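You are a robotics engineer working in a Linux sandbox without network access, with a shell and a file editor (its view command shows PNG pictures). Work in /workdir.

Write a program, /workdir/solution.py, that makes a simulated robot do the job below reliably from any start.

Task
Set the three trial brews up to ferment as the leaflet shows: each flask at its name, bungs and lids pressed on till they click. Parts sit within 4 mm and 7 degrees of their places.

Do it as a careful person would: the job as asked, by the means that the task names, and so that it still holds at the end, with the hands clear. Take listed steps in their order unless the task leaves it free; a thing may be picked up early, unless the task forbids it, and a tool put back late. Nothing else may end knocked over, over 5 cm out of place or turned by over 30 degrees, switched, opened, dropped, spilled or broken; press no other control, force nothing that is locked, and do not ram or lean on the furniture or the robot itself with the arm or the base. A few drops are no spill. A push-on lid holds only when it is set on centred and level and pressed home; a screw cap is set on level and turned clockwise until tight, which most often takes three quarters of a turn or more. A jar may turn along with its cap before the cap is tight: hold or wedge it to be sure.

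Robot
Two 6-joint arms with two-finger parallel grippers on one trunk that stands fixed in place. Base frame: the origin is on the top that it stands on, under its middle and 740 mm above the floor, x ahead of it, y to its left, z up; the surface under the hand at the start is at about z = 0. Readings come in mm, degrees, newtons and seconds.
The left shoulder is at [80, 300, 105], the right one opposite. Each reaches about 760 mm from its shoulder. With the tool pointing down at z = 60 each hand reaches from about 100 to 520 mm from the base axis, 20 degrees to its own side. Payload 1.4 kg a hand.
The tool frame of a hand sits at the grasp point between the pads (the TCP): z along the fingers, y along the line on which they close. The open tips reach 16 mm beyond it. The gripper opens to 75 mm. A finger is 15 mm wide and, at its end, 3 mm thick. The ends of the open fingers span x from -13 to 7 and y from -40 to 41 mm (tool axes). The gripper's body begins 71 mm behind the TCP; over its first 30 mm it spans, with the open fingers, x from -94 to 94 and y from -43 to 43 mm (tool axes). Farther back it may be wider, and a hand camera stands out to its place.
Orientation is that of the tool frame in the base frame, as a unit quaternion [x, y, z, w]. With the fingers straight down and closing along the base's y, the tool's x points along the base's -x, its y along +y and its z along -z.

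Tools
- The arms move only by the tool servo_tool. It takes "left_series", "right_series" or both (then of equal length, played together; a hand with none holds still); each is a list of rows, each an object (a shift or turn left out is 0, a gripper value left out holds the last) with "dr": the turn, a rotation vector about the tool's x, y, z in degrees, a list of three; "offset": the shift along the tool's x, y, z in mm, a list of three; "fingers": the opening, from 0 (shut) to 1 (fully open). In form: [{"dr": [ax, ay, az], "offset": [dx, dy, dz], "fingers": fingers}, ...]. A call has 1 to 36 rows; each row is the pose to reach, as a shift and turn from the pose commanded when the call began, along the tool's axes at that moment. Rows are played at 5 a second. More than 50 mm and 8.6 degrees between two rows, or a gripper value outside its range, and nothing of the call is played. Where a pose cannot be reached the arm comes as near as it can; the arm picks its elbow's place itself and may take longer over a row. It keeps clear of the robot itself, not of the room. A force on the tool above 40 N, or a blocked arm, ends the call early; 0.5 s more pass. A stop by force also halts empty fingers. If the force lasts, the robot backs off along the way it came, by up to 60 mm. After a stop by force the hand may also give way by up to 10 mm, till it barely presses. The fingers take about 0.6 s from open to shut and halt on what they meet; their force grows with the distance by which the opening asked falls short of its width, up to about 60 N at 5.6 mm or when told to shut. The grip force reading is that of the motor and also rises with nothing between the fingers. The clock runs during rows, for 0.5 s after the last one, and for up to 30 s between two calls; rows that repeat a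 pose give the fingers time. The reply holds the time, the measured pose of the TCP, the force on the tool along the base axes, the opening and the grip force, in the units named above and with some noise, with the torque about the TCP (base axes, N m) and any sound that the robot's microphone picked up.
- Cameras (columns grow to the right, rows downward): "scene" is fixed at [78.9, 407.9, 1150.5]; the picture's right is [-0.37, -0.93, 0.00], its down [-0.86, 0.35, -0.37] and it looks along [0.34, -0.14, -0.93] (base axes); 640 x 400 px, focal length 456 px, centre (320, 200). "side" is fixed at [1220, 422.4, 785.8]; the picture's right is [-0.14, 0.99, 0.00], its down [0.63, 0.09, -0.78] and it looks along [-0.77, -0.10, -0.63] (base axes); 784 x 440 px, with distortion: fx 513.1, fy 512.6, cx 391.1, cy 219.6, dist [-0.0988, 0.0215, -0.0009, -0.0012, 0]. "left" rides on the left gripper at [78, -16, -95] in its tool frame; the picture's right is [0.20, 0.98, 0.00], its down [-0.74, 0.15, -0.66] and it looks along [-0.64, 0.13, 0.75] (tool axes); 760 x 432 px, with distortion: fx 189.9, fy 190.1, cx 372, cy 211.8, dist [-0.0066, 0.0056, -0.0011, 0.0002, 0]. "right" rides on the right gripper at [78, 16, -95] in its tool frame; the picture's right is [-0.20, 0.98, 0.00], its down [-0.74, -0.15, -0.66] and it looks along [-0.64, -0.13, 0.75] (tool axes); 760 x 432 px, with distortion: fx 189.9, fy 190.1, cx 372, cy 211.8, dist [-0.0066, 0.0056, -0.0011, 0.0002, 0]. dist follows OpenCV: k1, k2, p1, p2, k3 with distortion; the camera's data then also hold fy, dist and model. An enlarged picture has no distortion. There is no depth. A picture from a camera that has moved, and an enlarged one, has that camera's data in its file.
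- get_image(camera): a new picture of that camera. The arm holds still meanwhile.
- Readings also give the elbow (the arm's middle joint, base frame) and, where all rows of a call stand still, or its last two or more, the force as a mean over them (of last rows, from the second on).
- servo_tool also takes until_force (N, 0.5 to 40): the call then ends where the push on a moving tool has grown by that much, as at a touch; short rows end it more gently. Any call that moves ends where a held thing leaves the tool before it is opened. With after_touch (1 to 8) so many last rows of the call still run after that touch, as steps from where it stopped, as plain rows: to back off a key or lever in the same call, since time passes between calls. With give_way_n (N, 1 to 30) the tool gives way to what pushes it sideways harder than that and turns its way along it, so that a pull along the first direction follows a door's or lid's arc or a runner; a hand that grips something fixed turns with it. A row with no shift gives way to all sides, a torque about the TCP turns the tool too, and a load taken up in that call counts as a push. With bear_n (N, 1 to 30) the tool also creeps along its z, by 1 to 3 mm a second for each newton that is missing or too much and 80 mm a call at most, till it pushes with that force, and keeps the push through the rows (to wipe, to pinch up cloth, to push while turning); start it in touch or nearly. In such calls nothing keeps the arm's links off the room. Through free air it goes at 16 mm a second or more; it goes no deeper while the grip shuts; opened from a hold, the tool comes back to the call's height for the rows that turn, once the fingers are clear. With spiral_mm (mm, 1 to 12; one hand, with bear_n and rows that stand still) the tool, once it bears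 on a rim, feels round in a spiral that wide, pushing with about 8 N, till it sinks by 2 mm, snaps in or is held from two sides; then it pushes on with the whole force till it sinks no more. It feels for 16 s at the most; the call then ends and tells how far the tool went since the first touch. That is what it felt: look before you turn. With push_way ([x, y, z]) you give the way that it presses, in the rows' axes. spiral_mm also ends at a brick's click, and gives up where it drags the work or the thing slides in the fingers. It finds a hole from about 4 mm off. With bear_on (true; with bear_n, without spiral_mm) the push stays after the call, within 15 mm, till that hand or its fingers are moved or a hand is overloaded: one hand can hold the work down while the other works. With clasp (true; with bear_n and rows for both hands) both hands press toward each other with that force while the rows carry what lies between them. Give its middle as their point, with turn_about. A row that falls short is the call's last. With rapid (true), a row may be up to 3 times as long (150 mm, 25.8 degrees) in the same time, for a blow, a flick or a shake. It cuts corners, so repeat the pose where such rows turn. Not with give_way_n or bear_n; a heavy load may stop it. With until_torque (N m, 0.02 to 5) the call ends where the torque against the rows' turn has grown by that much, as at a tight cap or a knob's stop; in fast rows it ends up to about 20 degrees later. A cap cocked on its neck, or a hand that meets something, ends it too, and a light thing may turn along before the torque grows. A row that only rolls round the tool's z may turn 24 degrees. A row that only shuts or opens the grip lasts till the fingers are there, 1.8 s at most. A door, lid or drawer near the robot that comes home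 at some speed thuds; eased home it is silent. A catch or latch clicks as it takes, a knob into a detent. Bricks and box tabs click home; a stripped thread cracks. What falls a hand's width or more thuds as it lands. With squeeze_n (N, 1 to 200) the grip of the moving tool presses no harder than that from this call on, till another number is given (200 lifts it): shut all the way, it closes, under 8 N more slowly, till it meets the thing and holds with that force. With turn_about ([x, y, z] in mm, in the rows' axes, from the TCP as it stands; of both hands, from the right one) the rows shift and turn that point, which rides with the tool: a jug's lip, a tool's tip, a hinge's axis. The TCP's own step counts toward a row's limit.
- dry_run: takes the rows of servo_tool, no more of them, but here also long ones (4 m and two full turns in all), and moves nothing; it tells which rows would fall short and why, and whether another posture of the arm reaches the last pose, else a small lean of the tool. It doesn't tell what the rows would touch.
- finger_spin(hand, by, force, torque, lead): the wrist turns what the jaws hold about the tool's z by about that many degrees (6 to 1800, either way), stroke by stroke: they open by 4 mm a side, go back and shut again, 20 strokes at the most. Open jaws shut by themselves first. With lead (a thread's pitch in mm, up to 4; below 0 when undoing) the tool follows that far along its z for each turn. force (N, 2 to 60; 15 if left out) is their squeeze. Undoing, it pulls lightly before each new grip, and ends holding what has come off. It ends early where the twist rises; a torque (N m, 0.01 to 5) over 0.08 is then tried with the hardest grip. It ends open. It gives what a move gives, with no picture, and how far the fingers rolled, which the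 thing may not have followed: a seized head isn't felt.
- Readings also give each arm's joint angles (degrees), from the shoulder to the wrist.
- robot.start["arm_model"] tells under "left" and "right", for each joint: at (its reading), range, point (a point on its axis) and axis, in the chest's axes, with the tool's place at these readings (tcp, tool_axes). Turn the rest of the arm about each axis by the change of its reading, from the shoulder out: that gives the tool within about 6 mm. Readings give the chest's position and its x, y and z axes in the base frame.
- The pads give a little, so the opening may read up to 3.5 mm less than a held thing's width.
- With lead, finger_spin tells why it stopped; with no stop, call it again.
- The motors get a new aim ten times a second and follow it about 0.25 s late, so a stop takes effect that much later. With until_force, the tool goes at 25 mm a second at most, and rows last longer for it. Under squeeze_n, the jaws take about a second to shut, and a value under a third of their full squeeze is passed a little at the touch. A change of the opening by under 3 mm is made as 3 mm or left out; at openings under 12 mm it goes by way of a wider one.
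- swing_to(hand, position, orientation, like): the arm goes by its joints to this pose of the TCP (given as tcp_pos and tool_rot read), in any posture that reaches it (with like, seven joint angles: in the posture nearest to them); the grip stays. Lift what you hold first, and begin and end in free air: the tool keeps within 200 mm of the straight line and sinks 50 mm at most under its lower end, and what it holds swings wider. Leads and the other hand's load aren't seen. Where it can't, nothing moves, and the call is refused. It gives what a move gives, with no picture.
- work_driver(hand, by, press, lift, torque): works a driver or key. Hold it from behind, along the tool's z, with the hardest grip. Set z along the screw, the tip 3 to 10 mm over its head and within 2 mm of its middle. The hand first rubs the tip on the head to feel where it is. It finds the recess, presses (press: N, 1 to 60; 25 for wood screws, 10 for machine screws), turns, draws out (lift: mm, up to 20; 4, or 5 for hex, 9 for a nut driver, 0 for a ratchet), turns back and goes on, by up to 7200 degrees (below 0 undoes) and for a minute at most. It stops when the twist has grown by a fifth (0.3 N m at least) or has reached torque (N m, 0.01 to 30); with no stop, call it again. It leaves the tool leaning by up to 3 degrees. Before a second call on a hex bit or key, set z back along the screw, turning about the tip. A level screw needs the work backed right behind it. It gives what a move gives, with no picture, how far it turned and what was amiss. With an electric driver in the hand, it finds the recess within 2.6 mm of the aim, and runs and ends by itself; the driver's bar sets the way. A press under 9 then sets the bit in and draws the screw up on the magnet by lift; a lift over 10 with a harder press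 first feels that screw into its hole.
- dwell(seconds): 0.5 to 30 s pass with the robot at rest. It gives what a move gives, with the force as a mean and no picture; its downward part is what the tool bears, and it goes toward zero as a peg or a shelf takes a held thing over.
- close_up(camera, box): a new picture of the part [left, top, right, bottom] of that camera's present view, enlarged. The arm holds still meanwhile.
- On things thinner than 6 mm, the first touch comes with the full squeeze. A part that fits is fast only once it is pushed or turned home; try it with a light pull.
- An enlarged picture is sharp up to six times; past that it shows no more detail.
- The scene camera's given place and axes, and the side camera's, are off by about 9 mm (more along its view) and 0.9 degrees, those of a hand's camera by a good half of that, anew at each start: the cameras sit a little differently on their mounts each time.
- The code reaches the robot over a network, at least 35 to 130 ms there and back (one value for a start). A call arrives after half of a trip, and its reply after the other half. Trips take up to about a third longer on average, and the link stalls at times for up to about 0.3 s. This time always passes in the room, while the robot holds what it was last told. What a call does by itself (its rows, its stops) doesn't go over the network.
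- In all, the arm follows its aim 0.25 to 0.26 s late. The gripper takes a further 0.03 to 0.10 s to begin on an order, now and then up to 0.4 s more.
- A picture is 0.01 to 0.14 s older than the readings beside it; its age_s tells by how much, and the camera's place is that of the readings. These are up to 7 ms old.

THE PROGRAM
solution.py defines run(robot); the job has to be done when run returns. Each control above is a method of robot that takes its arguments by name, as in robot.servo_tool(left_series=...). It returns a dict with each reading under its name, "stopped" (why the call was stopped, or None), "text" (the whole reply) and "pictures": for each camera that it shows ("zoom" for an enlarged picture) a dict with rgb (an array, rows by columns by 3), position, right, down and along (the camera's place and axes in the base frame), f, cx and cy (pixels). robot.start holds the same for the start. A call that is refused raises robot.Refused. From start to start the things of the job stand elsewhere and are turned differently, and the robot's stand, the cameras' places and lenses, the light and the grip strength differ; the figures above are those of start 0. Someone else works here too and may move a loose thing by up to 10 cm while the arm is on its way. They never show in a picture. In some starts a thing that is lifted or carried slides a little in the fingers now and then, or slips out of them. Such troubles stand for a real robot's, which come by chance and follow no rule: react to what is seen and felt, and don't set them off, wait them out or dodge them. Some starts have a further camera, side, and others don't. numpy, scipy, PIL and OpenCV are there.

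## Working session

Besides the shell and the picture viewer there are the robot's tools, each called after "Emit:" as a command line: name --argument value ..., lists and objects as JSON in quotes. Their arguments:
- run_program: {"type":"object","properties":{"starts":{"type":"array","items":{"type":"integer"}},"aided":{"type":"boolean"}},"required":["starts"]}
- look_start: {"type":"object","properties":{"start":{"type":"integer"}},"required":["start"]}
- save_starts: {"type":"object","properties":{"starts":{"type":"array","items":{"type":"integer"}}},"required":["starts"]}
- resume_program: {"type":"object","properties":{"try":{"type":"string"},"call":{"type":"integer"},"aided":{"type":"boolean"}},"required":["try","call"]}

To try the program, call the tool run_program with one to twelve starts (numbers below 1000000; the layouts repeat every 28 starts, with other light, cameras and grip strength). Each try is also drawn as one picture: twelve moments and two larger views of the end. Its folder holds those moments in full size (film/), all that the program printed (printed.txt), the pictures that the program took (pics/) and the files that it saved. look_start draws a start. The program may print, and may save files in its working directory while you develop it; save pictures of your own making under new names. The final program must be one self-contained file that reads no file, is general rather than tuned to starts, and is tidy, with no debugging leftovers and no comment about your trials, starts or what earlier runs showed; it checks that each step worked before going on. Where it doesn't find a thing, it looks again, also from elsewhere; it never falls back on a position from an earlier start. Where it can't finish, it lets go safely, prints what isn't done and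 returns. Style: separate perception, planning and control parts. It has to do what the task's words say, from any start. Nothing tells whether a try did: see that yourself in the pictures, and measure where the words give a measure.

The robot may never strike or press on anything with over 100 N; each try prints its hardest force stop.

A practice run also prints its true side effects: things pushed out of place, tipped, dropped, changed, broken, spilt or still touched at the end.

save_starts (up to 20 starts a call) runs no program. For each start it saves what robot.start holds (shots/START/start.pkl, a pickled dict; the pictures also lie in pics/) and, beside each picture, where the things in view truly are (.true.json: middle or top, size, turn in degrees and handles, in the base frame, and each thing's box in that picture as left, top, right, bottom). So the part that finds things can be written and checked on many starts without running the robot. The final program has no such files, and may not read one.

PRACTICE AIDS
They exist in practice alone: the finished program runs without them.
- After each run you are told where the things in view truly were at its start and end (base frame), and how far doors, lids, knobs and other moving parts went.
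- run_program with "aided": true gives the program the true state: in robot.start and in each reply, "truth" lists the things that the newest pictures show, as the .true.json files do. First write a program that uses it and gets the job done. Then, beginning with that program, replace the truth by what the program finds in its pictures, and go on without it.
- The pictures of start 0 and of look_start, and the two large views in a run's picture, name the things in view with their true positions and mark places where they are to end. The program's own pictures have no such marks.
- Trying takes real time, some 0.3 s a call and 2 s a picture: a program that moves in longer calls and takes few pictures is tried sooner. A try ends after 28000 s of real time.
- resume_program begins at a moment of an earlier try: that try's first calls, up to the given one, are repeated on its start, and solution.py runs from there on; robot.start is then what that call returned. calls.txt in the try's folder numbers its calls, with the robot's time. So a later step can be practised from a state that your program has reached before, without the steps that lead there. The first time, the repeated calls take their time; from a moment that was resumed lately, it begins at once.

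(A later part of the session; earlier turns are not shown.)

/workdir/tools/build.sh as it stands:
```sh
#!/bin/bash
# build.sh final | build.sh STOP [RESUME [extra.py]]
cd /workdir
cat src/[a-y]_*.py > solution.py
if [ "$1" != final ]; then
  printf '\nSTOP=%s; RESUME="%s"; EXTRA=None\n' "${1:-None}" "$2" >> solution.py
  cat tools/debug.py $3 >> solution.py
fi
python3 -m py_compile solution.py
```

```bash
cd /workdir; wc -l src/* tools/debug.py tools/build.sh; cat src/a_base.py src/b_shapes.py
```

```text
   226 src/a_base.py
   394 src/b_shapes.py
   197 src/c_edges.py
   225 src/d_world.py
   237 src/e_eyes.py
   235 src/f_find.py
   201 src/g_plan.py
   263 src/h_grips.py
   161 src/i_control.py
   259 src/j_handle.py
   178 src/k_task.py
   122 tools/debug.py
     9 tools/build.sh
  2707 total
"""Sets up the three trial brews as the leaflet shows.

Parts of this file:
  MODEL       frames, the arm's kinematics and the shapes of the things
  PERCEPTION  finding things in pictures, and a filter that calibrates arm and cameras from them
  PLANNING    grips and collision-free ways
  CONTROL     moving the soft arm exactly, and pressing with it
  TASK        the leaflet's steps, each checked before the next

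Lengths are in mm and angles in radians, unless a name says otherwise.
"""
import contextlib
import copy
import itertools
import re

import cv2
import numpy as np
from scipy.ndimage import gaussian_filter1d
from scipy.sparse.csgraph import dijkstra
from scipy.spatial import ConvexHull, KDTree
from scipy.spatial.transform import Rotation

DEG = np.pi / 180
UP = np.array([0.0, 0.0, 1.0])


class Failure(Exception):
    """A step that can't be done as things stand."""


class Link:
    """The robot, with its refusals turned into failures and a count of the clicks that it heard."""

    def __init__(self, robot):
        self.robot, self.start, self.clicks = robot, robot.start, 0

    def call(self, control, **arguments):
        try:
            reply = getattr(self.robot, control)(**arguments)
        except self.robot.Refused as refusal:
            raise Failure(f"{control} was refused: {refusal}") from None
        self.clicks += bool(re.search("heard:.*(snap|click)", reply["text"]))
        return reply


# ======================================================================================
# MODEL: frames
# ======================================================================================

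def unit(v):
    return v / np.maximum(np.linalg.norm(v, axis=-1, keepdims=True), 1e-9)


def wrap(angle):
    return (angle + np.pi) % (2 * np.pi) - np.pi


def turn(axis, angle):
    """Rotation matrices about x, y or z (axis 0, 1, 2), for any shape of angle."""
    c, s = np.cos(angle), np.sin(angle)
    i, j = (axis + 1) % 3, (axis + 2) % 3
    out = np.zeros(np.shape(angle) + (3, 3))
    out[..., axis, axis] = 1
    out[..., i, i] = out[..., j, j] = c
    out[..., j, i] = s
    out[..., i, j] = -s
    return out


def frame(position=(0, 0, 0), rotation=np.eye(3)):
    out = np.zeros(np.broadcast_shapes(np.shape(position)[:-1], rotation.shape[:-2]) + (4, 4))
    out[..., :3, :3], out[..., :3, 3], out[..., 3, 3] = rotation, position, 1
    return out


def upright(position, yaw=0.0):
    return frame(position, turn(2, yaw))


def inverse(pose):
    return frame(-pose[:3, :3].T @ pose[:3, 3], pose[:3, :3].T)


def apply(pose, points):
    return np.asarray(points, float) @ pose[:3, :3].T + pose[:3, 3]


def shifted(pose, shift):
    return frame(pose[..., :3, 3] + shift, pose[..., :3, :3])


def twist_to_frame(twist):
    return frame(twist[:3], cv2.Rodrigues(np.array(twist[3:], float))[0])


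def frame_to_twist(pose):
    return np.r_[pose[:3, 3], Rotation.from_matrix(pose[:3, :3]).as_rotvec()]


def yaw_of(pose):
    return np.arctan2(pose[1, 0], pose[0, 0])


def tilt_of(pose):
    return np.arccos(np.clip(pose[2, 2], -1, 1))


def cross_matrix(v):
    return np.array([[0, -v[2], v[1]], [v[2], 0, -v[0]], [-v[1], v[0], 0]])


def adjoint(pose):
    """Carries a small twist from the axes of pose into those of its parent."""
    out = np.zeros((6, 6))
    out[:3, :3] = out[3:, 3:] = pose[:3, :3]
    out[:3, 3:] = cross_matrix(pose[:3, 3]) @ pose[:3, :3]
    return out


# ======================================================================================
# MODEL: the arm
# ======================================================================================

TOOL_DOWN = np.diag([-1.0, 1.0, -1.0])


def tool_rotation(heading, pitch, bank=0.0):
    """A tool that leans from straight down by pitch towards heading, its closing line off level by bank."""
    return turn(2, heading) @ turn(0, bank) @ turn(1, -np.asarray(pitch)) @ TOOL_DOWN


def tool_angles(tool):
    """Heading, pitch and bank, for any batch of tool poses."""
    return (np.arctan2(-tool[..., 0, 1], tool[..., 1, 1]), np.arctan2(-tool[..., 2, 0], -tool[..., 2, 2]),
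            np.arcsin(np.clip(tool[..., 2, 1], -1, 1)))


class Kinematics:
    """One arm. Joints are counted from the posture with the upper arm up and the tool down."""

    AXES = (2, 1, 1, 1, 0, 2)
    LINKS = np.array([[20, 0, 105], [0, 0, 264], [245, 0, 60], [0, 0, -74], [0, 0, 0], [-44, 0, -166.3]])
    MASSES = ((1, (0, 0, 132), 1.47), (2, (122, 0, 54), 0.98), (3, (0, 0, -50), 0.47),
              (4, (0, 0, -10), 0.4), (5, (0, 0, -70), 0.7))
    STIFFNESS = np.array([80.0, 80, 80, 10, 10, 10])                 # N m per radian
    # How far a moving joint stops short: without load, and for each N m of its motor.
    FRICTION = np.array([[0.25, 0.12, 0.1, 0.1, 0.32, 0.4], [0.05, 0.067, 0.065, 0.28, 0.28, 0.28]]) * DEG

    def __init__(self, side):
        self.side = side
        self.sign = 1 if side == "left" else -1
        self.base = np.array([60.0, 300 * self.sign, 0])
        self.low = np.array([-160.5 - 12.5 * self.sign, -88, -88, -178, -88, -118]) * DEG
        self.high = np.array([160.5 - 12.5 * self.sign, 118, 85, -2, 88, 118]) * DEG

    def from_reading(self, angles):
        a, s = angles, self.sign
        return np.array([-s * a[0], a[1], a[3] - 90, a[4] - 90, s * (a[5] - 90), s * a[6]]) * DEG

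    def to_reading(self, q):
        q, s = np.degrees(q).tolist(), self.sign
        return [-s * q[0], q[1], 0.0, q[2] + 90, q[3] + 90, s * q[4] + 90, s * q[5]]

    def links(self, q):
        """Origins and rotations of the six links, and the TCP, for any batch of postures."""
        q = np.asarray(q, float)
        origin, rotation = np.broadcast_to(self.base, q.shape[:-1] + (3,)), np.eye(3)
        origins, rotations = [], []
        for j, axis in enumerate(self.AXES):
            rotation = rotation @ turn(axis, q[..., j])
            origins.append(origin)
            rotations.append(rotation)
            origin = origin + rotation @ self.LINKS[j]
        return np.stack(origins, -2), np.stack(rotations, -3), origin

    def forward(self, q):
        _, rotations, tcp = self.links(q)
        return frame(tcp, rotations[..., 5, :, :] @ TOOL_DOWN)

    def jacobian(self, q):
        """The TCP's shift and turn in base axes for each joint."""
        origins, rotations, tcp = self.links(q)
        axes = rotations[np.arange(6), :, self.AXES]
        return np.vstack([np.cross(axes, tcp - origins).T, axes.T])

    def lag_for(self, q, force):
        """How far the motors must aim ahead for the TCP to exert a force."""
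        return 1e-3 * self.jacobian(q)[:3].T @ force / self.STIFFNESS

    def friction(self, q, lag):
        return self.FRICTION[0] + self.FRICTION[1] * np.abs(self.STIFFNESS * lag - self.gravity_torque(q))

    def gravity_torque(self, q):
        origins, rotations, _ = self.links(q)
        axes = rotations[np.arange(6), :, self.AXES]
        torque = np.zeros(6)
        for link, centre, mass in self.MASSES:
            arms = origins[link] + rotations[link] @ centre - origins[:link + 1]
            torque[:link + 1] -= 9.81e-3 * mass * (axes[:link + 1] * np.cross(arms, UP)).sum(1)
        return torque

    def inverse(self, pose):
        """Elbow-up postures for any batch of poses; NaN where the pose is too far."""
        flange = pose[..., :3, :3] @ TOOL_DOWN
        wrist = pose[..., :3, 3] - flange @ self.LINKS[5] - self.base
        bearing = np.arctan2(wrist[..., 1], wrist[..., 0])
        rest = turn(2, -bearing) @ flange
        pitch = np.arctan2(rest[..., 0, 2], rest[..., 2, 2])
        swing = np.arcsin(np.clip(-rest[..., 1, 2], -1, 1))
        roll = np.arctan2(rest[..., 1, 0], rest[..., 1, 1])
        upper, fore, drop = self.LINKS[1, 2], np.linalg.norm(self.LINKS[2]), -self.LINKS[3, 2]
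        out = np.hypot(wrist[..., 0], wrist[..., 1]) - self.LINKS[0, 0] + drop * np.sin(pitch)
        height = wrist[..., 2] - self.LINKS[0, 2] + drop * np.cos(pitch)
        cosine = (out ** 2 + height ** 2 - upper ** 2 - fore ** 2) / (2 * upper * fore)
        bend = np.arccos(np.where(np.abs(cosine) <= 1, cosine, np.nan))
        shoulder = np.arctan2(out, height) - np.arctan2(fore * np.sin(bend), upper + fore * np.cos(bend))
        elbow = bend - np.arctan2(self.LINKS[2, 0], self.LINKS[2, 2])
        return np.stack([bearing, shoulder, elbow, pitch - shoulder - elbow, swing, roll], -1)

    def room(self, q):
        """How far the nearest joint is from its limit, or the arm from full stretch; below 0 if beyond."""
        slack = (q[..., 2] + np.arctan2(self.LINKS[2, 0], self.LINKS[2, 2]) - 10 * DEG) / 2.5
        return np.nan_to_num(np.minimum(np.minimum(q - self.low, self.high - q).min(-1), slack), nan=-1.0)


# ======================================================================================
# MODEL: the things
# ======================================================================================

# Colour under neutral light, how far its hue may stray, and the least share of its saturation.
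MATERIALS = {
    "any": ((128, 128, 128), 9.0, 1.0),
    "table": ((135, 160, 178), 0.035, 0.3),
    "red": ((165, 62, 44), 0.06, 0.6),
    "yellow": ((210, 178, 42), 0.06, 0.45),
    "green": ((66, 138, 66), 0.05, 0.45),
    "blue": ((70, 108, 185), 0.05, 0.6),
    "cider": ((195, 128, 30), 0.06, 0.5),
    "plum": ((112, 32, 56), 0.07, 0.45),
    "ginger": ((192, 186, 138), 0.035, 0.5),
    "water": ((160, 192, 215), 0.04, 0.3),
    "paper": ((214, 208, 188), 0.035, 0.2),
    "white": ((192, 190, 185), 0.04, 0.0),
    "wood": ((178, 134, 76), 0.045, 0.6),
    "dark": ((78, 80, 84), 0.05, 0.0),
}
MATERIAL_INDEX = {name: i for i, name in enumerate(MATERIALS)}
ANY = MATERIAL_INDEX["any"]


class Outline:
    """Samples of a thing's edges in its own axes.

    Each has a point, a tangent, a direction into the face that is seen beside it, that face's
    material, the material on the other side (ANY for the background) and whether it is seen.
    """

    FIELDS = ("points", "tangents", "inward", "inner", "outer", "seen")

    def __init__(self, points, tangents, inward, inner, outer, seen):
        count = len(points)
        self.points = np.asarray(points, float)
        self.tangents = np.broadcast_to(tangents, (count, 3))
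        self.inward = np.broadcast_to(inward, (count, 3))
        self.inner = np.broadcast_to(inner, count)
        self.outer = np.broadcast_to(outer, count)
        self.seen = np.broadcast_to(seen, count)

    @classmethod
    def join(cls, outlines):
        return cls(*(np.concatenate([getattr(o, name) for o in outlines]) for name in cls.FIELDS))

    def pick(self, mask):
        return Outline(*(getattr(self, name)[mask] for name in self.FIELDS))


class Hull:
    """A convex solid, as the planes round some points."""

    def __init__(self, corners, planes=None):
        self.corners = np.asarray(corners, float)
        if planes is None:
            planes = np.unique(ConvexHull(self.corners).equations.round(5), axis=0)
        self.planes = planes

    def skin(self, step):
        """Points along the solid's edges and across its faces, about step apart."""
        triangles = self.corners[ConvexHull(self.corners).simplices]
        ends = np.concatenate([triangles[:, [0, 1]], triangles[:, [1, 2]], triangles[:, [0, 2]]])
        share = np.linspace(0, 1, 13)[:, None, None]
        points = np.concatenate([self.corners, (share * ends[:, 0] + (1 - share) * ends[:, 1]).reshape(-1, 3)])
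        return points[np.unique(np.floor(points / step), axis=0, return_index=True)[1]]

    def moved(self, pose):
        normals = self.planes[:, :3] @ pose[:3, :3].T
        return Hull(apply(pose, self.corners), np.c_[normals, self.planes[:, 3] - normals @ pose[:3, 3]])

    def distance(self, points):
        """Distance from outside; a little short of the truth beside edges."""
        return (points @ self.planes[:, :3].T + self.planes[:, 3]).max(-1)

    def hides(self, points, eye, margin=0.0):
        """Whether the solid, grown by margin, lies between each point and the eye."""
        start = self.planes[:, :3] @ eye + self.planes[:, 3] - margin
        slope = (points - eye) @ self.planes[:, :3].T
        cut = -start / np.where(np.abs(slope) < 1e-9, 1e-9, slope)
        enter = np.where(slope < 0, cut, 0).max(1)
        leave = np.where(slope >= 0, cut, 1).min(1)
        return enter < leave


def box_hull(low, high):
    return Hull(list(itertools.product(*zip(low, high))))


def ring(radius, height, count=10, share=1.0):
    """Points on a level circle, or on the share of it that lies towards x."""
    angles = (np.arange(count) + 0.5 - count / 2) * 2 * np.pi * share / count
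    return np.c_[radius * np.cos(angles), radius * np.sin(angles), np.full(count, height)]


def round_hull(rings, centre=(0, 0)):
    angles = np.arange(16) * np.pi / 8
    return Hull([(centre[0] + r * np.cos(a), centre[1] + r * np.sin(a), z) for r, z in rings for a in angles])


class Lathe:
    """A turned shape. Each row is (radius, height, material of the face that follows, use).

    The rows run from the bottom outwards, up, and inwards. In use, "o" says that the ring at
    the row is a usable edge and "|" that the face after it has a usable silhouette.
    """

    def __init__(self, rows, centre=(0, 0), step=3.0):
        self.profile = np.array([row[:2] for row in rows], float)
        self.materials = [MATERIAL_INDEX[row[2]] for row in rows]
        self.uses = [row[3] for row in rows]
        self.centre = np.array([*centre, 0.0])
        self.counts = [int(np.clip(2 * np.pi * r / step, 16, 48)) for r in self.profile[:, 0]]
        lengths = np.linalg.norm(np.diff(self.profile, axis=0), axis=1)
        self.side_counts = np.clip(lengths / (0.6 * step), 2, 14).astype(int)

    def outline(self, eye):
        eye = eye - self.centre
        along = unit(np.diff(self.profile, axis=0))
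        parts = [self._ring(i, along, eye) for i, use in enumerate(self.uses) if "o" in use]
        parts += [self._sides(i, along[i], eye) for i, use in enumerate(self.uses) if "|" in use]
        out = Outline.join(parts)
        out.seen = out.seen & ~self._hides(out.points, eye)
        out.points = out.points + self.centre
        return out

    @staticmethod
    def _spun(vector, angles):
        return np.c_[vector[..., 0] * np.cos(angles), vector[..., 0] * np.sin(angles), vector[..., 1] + 0 * angles]

    def _ring(self, i, along, eye):
        angles = np.arange(self.counts[i]) * 2 * np.pi / self.counts[i]
        points = self._spun(self.profile[i], angles)
        sight = unit(eye - points)
        before, after = ((self._spun(np.array([along[k, 1], -along[k, 0]]), angles) * sight).sum(1)
                         for k in (i - 1, i))
        use_after = after > before
        inward = np.where(use_after[:, None], self._spun(along[i], angles), self._spun(-along[i - 1], angles))
        inner = np.where(use_after, self.materials[i], self.materials[i - 1])
        other = np.where(use_after, self.materials[i - 1], self.materials[i])
        inner = np.where(np.maximum(before, after) < 0.35, ANY, inner)       # a face seen flat mirrors the room
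        lesser = np.minimum(before, after)
        seen = (np.maximum(before, after) > 0.15) & ((lesser < 0) | (lesser > 0.08))
        tangents = np.c_[-np.sin(angles), np.cos(angles), 0 * angles]
        return Outline(points, tangents, inward, inner, np.where(lesser > 0, other, ANY), seen)

    def _sides(self, i, along, eye):
        share = np.tile((np.arange(self.side_counts[i]) + 0.5) / self.side_counts[i], 2)
        spots = self.profile[i] + share[:, None] * (self.profile[i + 1] - self.profile[i])
        cosine = (spots[:, 0] + along[0] / along[1] * (eye[2] - spots[:, 1])) / max(np.hypot(*eye[:2]), 1e-6)
        hand = np.repeat([-1, 1], self.side_counts[i])
        angles = np.arctan2(eye[1], eye[0]) + hand * np.arccos(np.clip(cosine, -1, 1))
        inward = self._spun(np.array([-along[1], along[0]]), angles)
        return Outline(self._spun(spots, angles), self._spun(along, angles), inward,
                       self.materials[i], ANY, np.abs(cosine) < 0.9)

    def _hides(self, points, eye):
        outer = self.profile[:np.argmax(self.profile[:, 1]) + 1]
        rays = points[:, None] + np.geomspace(1, 160, 36)[:, None] * unit(eye - points)[:, None]
        radius = np.interp(rays[..., 2], outer[:, 1] + 1e-6 * np.arange(len(outer)), outer[:, 0], 0, 0)
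        return (np.hypot(rays[..., 0], rays[..., 1]) < radius - 0.4).any(1)


class Block:
    """A box that stands on the table; its top may be narrower in y than its foot."""

    def __init__(self, size, material, top_width=None):
        length, width, height = size
        corners = np.array([(x * length / 2, y * wide / 2, z) for x in (-1, 1) for y in (-1, 1)
                            for z, wide in ((0, width), (height, top_width or width))])
        self.hull = Hull(corners)
        self.material = MATERIAL_INDEX[material]
        on_face = np.abs(corners @ self.hull.planes[:, :3].T + self.hull.planes[:, 3]) < 0.05
        self.edges = [(corners[i], corners[j], self.hull.planes[on_face[i] & on_face[j], :3])
                      for i, j in itertools.combinations(range(8), 2) if (on_face[i] & on_face[j]).sum() == 2]

    def outline(self, eye):
        parts = []
        for start, end, normals in self.edges:
            count = int(np.clip(np.linalg.norm(end - start) / 10, 3, 24))
            points, tangent = start + np.linspace(0.05, 0.95, count)[:, None] * (end - start), unit(end - start)
            facing = unit(eye - points) @ normals.T
            inward = np.cross(normals, tangent)
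            inward *= -np.sign((inward * normals[::-1]).sum(1))[:, None]
            seen = (facing.max(1) > 0.15) & (facing.min(1) < 0)
            parts.append(Outline(points, tangent, inward[facing.argmax(1)], self.material, ANY, seen))
        return Outline.join(parts)


class Patch:
    """A coloured rectangle on a level, dark face."""

    def __init__(self, centre, half, material):
        self.centre, self.half = np.array(centre, float), np.array([*half, 0.0])
        self.material = MATERIAL_INDEX[material]

    def outline(self, eye):
        axes, parts = np.eye(3), []
        for (k, count, reach), s in itertools.product(((0, 8, 0.9), (1, 3, 0.5)), (-1, 1)):
            run = np.linspace(-reach, reach, count)[:, None] * axes[k]
            points = self.centre + (s * axes[1 - k] + run) * self.half
            parts.append(Outline(points, axes[k], -s * axes[1 - k], self.material, MATERIAL_INDEX["dark"],
                                 unit(eye - points)[:, 2] > 0.2))
        return Outline.join(parts)


class Pipe:
    """A pipe bent into an upside-down U in the x-z plane, with its long leg on the z axis."""

    def __init__(self, radius, span, top, bend, short_end):
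        self.sizes = np.array([radius, span, top, bend, short_end], float)

    def centre_line(self):
        _, span, top, bend, short_end = self.sizes
        arc = np.linspace(0, np.pi / 2, 6)
        line = [(0, z) for z in np.linspace(3, top - bend - 4, 30)]
        line += [(bend - bend * np.cos(a), top - bend + bend * np.sin(a)) for a in arc]
        line += [(x, top) for x in np.linspace(bend + 4, span - bend - 4, 14)]
        line += [(span - bend + bend * np.sin(a), top - bend + bend * np.cos(a)) for a in arc]
        line += [(span, z) for z in np.linspace(top - bend - 3, short_end + 2, 7)]
        return np.insert(np.array(line), 1, 0, axis=1)

    def outline(self, eye):
        line = self.centre_line()
        tangents = unit(np.gradient(line, axis=0))
        across = np.cross(tangents, unit(eye - line))
        seen = np.linalg.norm(across, axis=1) > 0.35
        return Outline.join([Outline(line + s * self.sizes[0] * unit(across), tangents, -s * unit(across),
                                     MATERIAL_INDEX["white"], ANY, seen) for s in (-1, 1)])


class Stroke:
    """A line that is an edge from wherever it is seen."""

    def __init__(self, corners, inward, material):
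        self.corners, self.inward, self.material = np.array(corners, float), inward, MATERIAL_INDEX[material]

    def outline(self, eye):
        return Outline.join([Outline(a + np.linspace(0.12, 0.88, 9)[:, None] * (b - a), unit(b - a), self.inward,
                                     self.material, ANY, True) for a, b in itertools.pairwise(self.corners)])


class Shape:
    """What a kind of thing looks like (pieces) and the room that it takes (hulls)."""

    def __init__(self, pieces, hulls):
        self.pieces, self.hulls = pieces, hulls
        self.corners = np.concatenate([hull.corners for hull in hulls])
        self.middle = (self.corners.min(0) + self.corners.max(0)) / 2
        self.height = self.corners[:, 2].max()
        self.skin = np.concatenate([hull.skin(20) for hull in hulls])
        self.size = np.ptp(self.corners, axis=0).max()

    def outline(self, eye):
        return Outline.join([piece.outline(eye) for piece in self.pieces])


class Squashed:
    """A shape that is pressed to a share of its size along an axis."""

    def __init__(self, shape, axis, share):
        self.shape, self.matrix = shape, np.eye(3) - (1 - share) * np.outer(axis, axis)

    def outline(self, eye):
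        plain = self.shape.outline(np.linalg.solve(self.matrix, eye))
        return Outline(plain.points @ self.matrix, plain.tangents @ self.matrix, plain.inward @ self.matrix,
                       plain.inner, plain.outer, plain.seen)


BREWS = ("cider", "plum", "ginger")
VESSELS = BREWS + ("water",)
WELLS = {"cider": (-145, 6, 8), "plum": (-40, 6, 8), "ginger": (65, 6, 8), "water": (155, 6, 8)}
STAND_TOP = 24.0
CUP_SEATS = ((-75, 0, 10), (-5, 0, 10))
FLOAT_SEAT = (0, 0, 35)
TUBE_SEAT = (70, 0, 5)
TUBE_SPAN = 90.0


def flask_shape(liquid):
    return Shape([Lathe([(0, 0, liquid, ""), (33, 0, liquid, ""), (34.5, 3, liquid, ""), (34.5, 16, liquid, "|"),
                         (34.5, 32, liquid, ""), (36.25, 39.5, "paper", "o|"), (36.25, 75.9, liquid, "o"),
                         (34.5, 84, liquid, "|"), (34.5, 105.5, "any", "o"), (34.5, 110, "any", "|"),
                         (18, 127, "any", "o|"), (18, 151, "any", ""), (19.2, 151, "any", "|"),
                         (19.2, 155, "any", "o"), (14.4, 155, "any", "o"), (14.4, 130, "any", "")])],
                 [round_hull([(36, 0), (36, 109), (18, 127)]), round_hull([(18, 127), (19, 155)])])


def stand_shape():
    pieces = [Block((400, 110, STAND_TOP), "dark")]
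    for name, (x, _, _) in WELLS.items():
        pieces += [Patch((x, -43.6, STAND_TOP), (35.1, 8.2), name), Patch((x, 50, STAND_TOP), (34.2, 3.6), name)]
    return Shape(pieces, [box_hull((-200, -55, 0), (200, 55, STAND_TOP))])


def leaflet_shape():
    card = Block((420, 193, 265), "paper", top_width=6)
    return Shape([card], [card.hull])


SHAPES = {
    "stand": stand_shape(),
    **{name: flask_shape(name) for name in BREWS},
    "water": Shape([Lathe([(0, 0, "any", ""), (25.1, 0, "any", ""), (25.1, 8, "any", "|"), (25.1, 92, "any", ""),
                           (25.1, 104, "blue", ""), (26, 104, "blue", "o|"), (26, 115, "blue", "o"),
                           (10.4, 115, "blue", "o"), (8, 112.6, "blue", "")])],
                   [round_hull([(26, 0), (26, 115)])]),
    "bung": Shape([Lathe([(0, 0, "red", ""), (11.8, 0, "red", "o|"), (13.8, 7.5, "red", "|"), (13.8, 16, "red", ""),
                          (19, 16, "red", "o|"), (19, 28, "red", "o"), (6.6, 28, "red", "o"), (5.2, 26.6, "red", "")],
                         step=2.5)],
                  [round_hull([(12, 0), (14, 16)]), round_hull([(19, 16), (19, 28)])]),
    "float": Shape([Lathe([(0, 0, "yellow", ""), (10.5, 0, "yellow", "o|"), (10.5, 30, "yellow", "o"),
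                           (0, 30, "yellow", "")], step=2.0)],
                   [round_hull([(10.5, 0), (10.5, 30)])]),
    "lid": Shape([Lathe([(0, 0, "green", ""), (21.3, 0, "green", "o|"), (21.3, 11.5, "green", "o"),
                         (0, 11.5, "green", "")], step=2.5)],
                 [round_hull([(21.3, 0), (21.3, 11.5)])]),
    "cup": Shape([Lathe([(0, 0, "white", ""), (3.2, 0, "white", "o|"), (4.8, 3.5, "white", "|"), (4.8, 22, "white", ""),
                         (11, 22, "any", "|"), (17, 28, "white", "o|"), (17, 84, "white", "o"),
                         (14, 84, "white", "o"), (14, 30, "white", "")])],
                 [round_hull([(4.8, 0), (4.8, 22)]), round_hull([(11, 22), (17, 28), (17, 84)])]),
    "holder": Shape([Block((200, 70, 32), "wood"),
                     Lathe([(0, 32, "wood", ""), (11, 32, "wood", "|"), (11, 70, "wood", "o"), (6, 70, "wood", "")],
                           TUBE_SEAT[:2])],
                    [box_hull((-100, -35, 0), (100, 35, 32)), round_hull([(11, 32), (11, 70)], TUBE_SEAT[:2])]),
    "tube": Shape([Pipe(4.8, TUBE_SPAN, 161, 16.5, 122),
                   Lathe([(0, 96, "white", ""), (3.2, 96, "white", "o|"), (4.8, 100, "white", "|"),
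                          (4.8, 116, "white", ""), (8, 116, "white", "o|"), (8, 120, "white", "o"),
                          (4.8, 120, "white", "")], (TUBE_SPAN, 0))],
                  [round_hull([(5, 0), (5, 160)]), box_hull((-5, -5, 154), (TUBE_SPAN + 5, 5, 166)),
                   round_hull([(5, 96), (8, 118), (5, 160)], (TUBE_SPAN, 0))]),
    "leaflet": leaflet_shape(),
}


# ======================================================================================
# MODEL: the room that the robot takes
# ======================================================================================

def open_fingers_shape():
    """The open fingers' edges as the hand's own camera sees them."""
    outer = np.array([(7, 39.3, 15.4), (7.3, 43.9, -12.5), (8.8, 53, -36)])
    inner = np.array([(6.7, 37.2, 16), (-4.8, 37.3, 16.2), (-17.2, 37.4, 3.4), (-32.4, 38.2, -13.2)])
    strokes = [Stroke(line * (1, s, 1), (0, s * way, 0), "dark") for line, way in ((outer, -1), (inner, 1))
               for s in (-1, 1)]
    return Shape(strokes, [box_hull((-32, -53, -36), (10, 53, 16))])


OPEN = 75.0
# A finger in tool axes as (x, thickness, z): its tip, and the rest up to the gripper's body.
FINGER_PARTS = (((7, 2.5, 16), (-6, 2.5, 16), (7, 6.5, -12), (-32, 4, -12)),
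                ((7, 6.5, -12), (-32, 4, -12), (7, 28, -68), (-50, 28, -68), (-100, 20, -68), (-100, 14, -62)))
FINGER_HULLS = [(s, Hull([(x, s * y, z) for x, thick, z in part for y in (0, thick)]))
                for s in (-1, 1) for part in FINGER_PARTS]
GRIPPER_BODY = box_hull((-100, -56, -105), (6, 56, -68))
LINK_BALLS = ([(1, (0, 0, z), 44) for z in range(44, 221, 44)] + [(1, (0, 0, 264), 56)]
              + [(2, (x, 0, min(x, 60)), 42) for x in range(35, 246, 35)]
              + [(3, (x, 0, z), 44) for x, z in ((0, -10), (0, -45), (0, -74), (35, -45), (60, -70))]
              + [(5, (0, 0, z), 42) for z in (-25, -50)])
MAST = [round_hull([(50, 0), (50, 25), (40, 90)]),
        Hull([(x + dx, y, z) for x, z in ((3, 80), (-170, 600)) for dx in (-22, 22) for y in (-22, 22)])]


def finger_hulls(opening):
    return [hull.moved(frame((0, s * opening / 2, 0))) for s, hull in FINGER_HULLS]


def camera_balls(kinematics):
    """The hand camera and its stick in tool axes, as x, y, z and radius."""
    y = -18 * kinematics.sign
    return np.array([(86, y, -105, 18)] + [(x, y * (x + 44) / 130, -118 + 0.15 * x, 9) for x in (10, 25, 40, 55, 70)])


def link_balls(kinematics, q):
    """The arm's links as x, y, z and radius, for any batch of postures."""
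    origins, rotations, _ = kinematics.links(q)
    links, centres, radii = (np.array(column) for column in zip(*LINK_BALLS))
    centres = origins[..., links, :] + np.einsum("...nij,nj->...ni", rotations[..., links, :, :], centres)
    return np.concatenate([centres, np.broadcast_to(radii[:, None], centres.shape[:-1] + (1,))], -1)


def foot_hulls(kinematics):
    """The plate and the column that an arm stands on."""
    x, y, _ = kinematics.base
    return [box_hull((x - 38, y - 100, 0), (x + 38, y + 100, 8)), round_hull([(52, 0), (60, 140)], (x, y))]



def keep_out(kinematics):
    """The room round an arm's foot that the robot won't let a hand into."""
    x, y, _ = kinematics.base
    return [box_hull((x - 50, y - 108, 0), (x + 50, y + 108, 56)), round_hull([(70, 0), (70, 145)], (x, y))]
```

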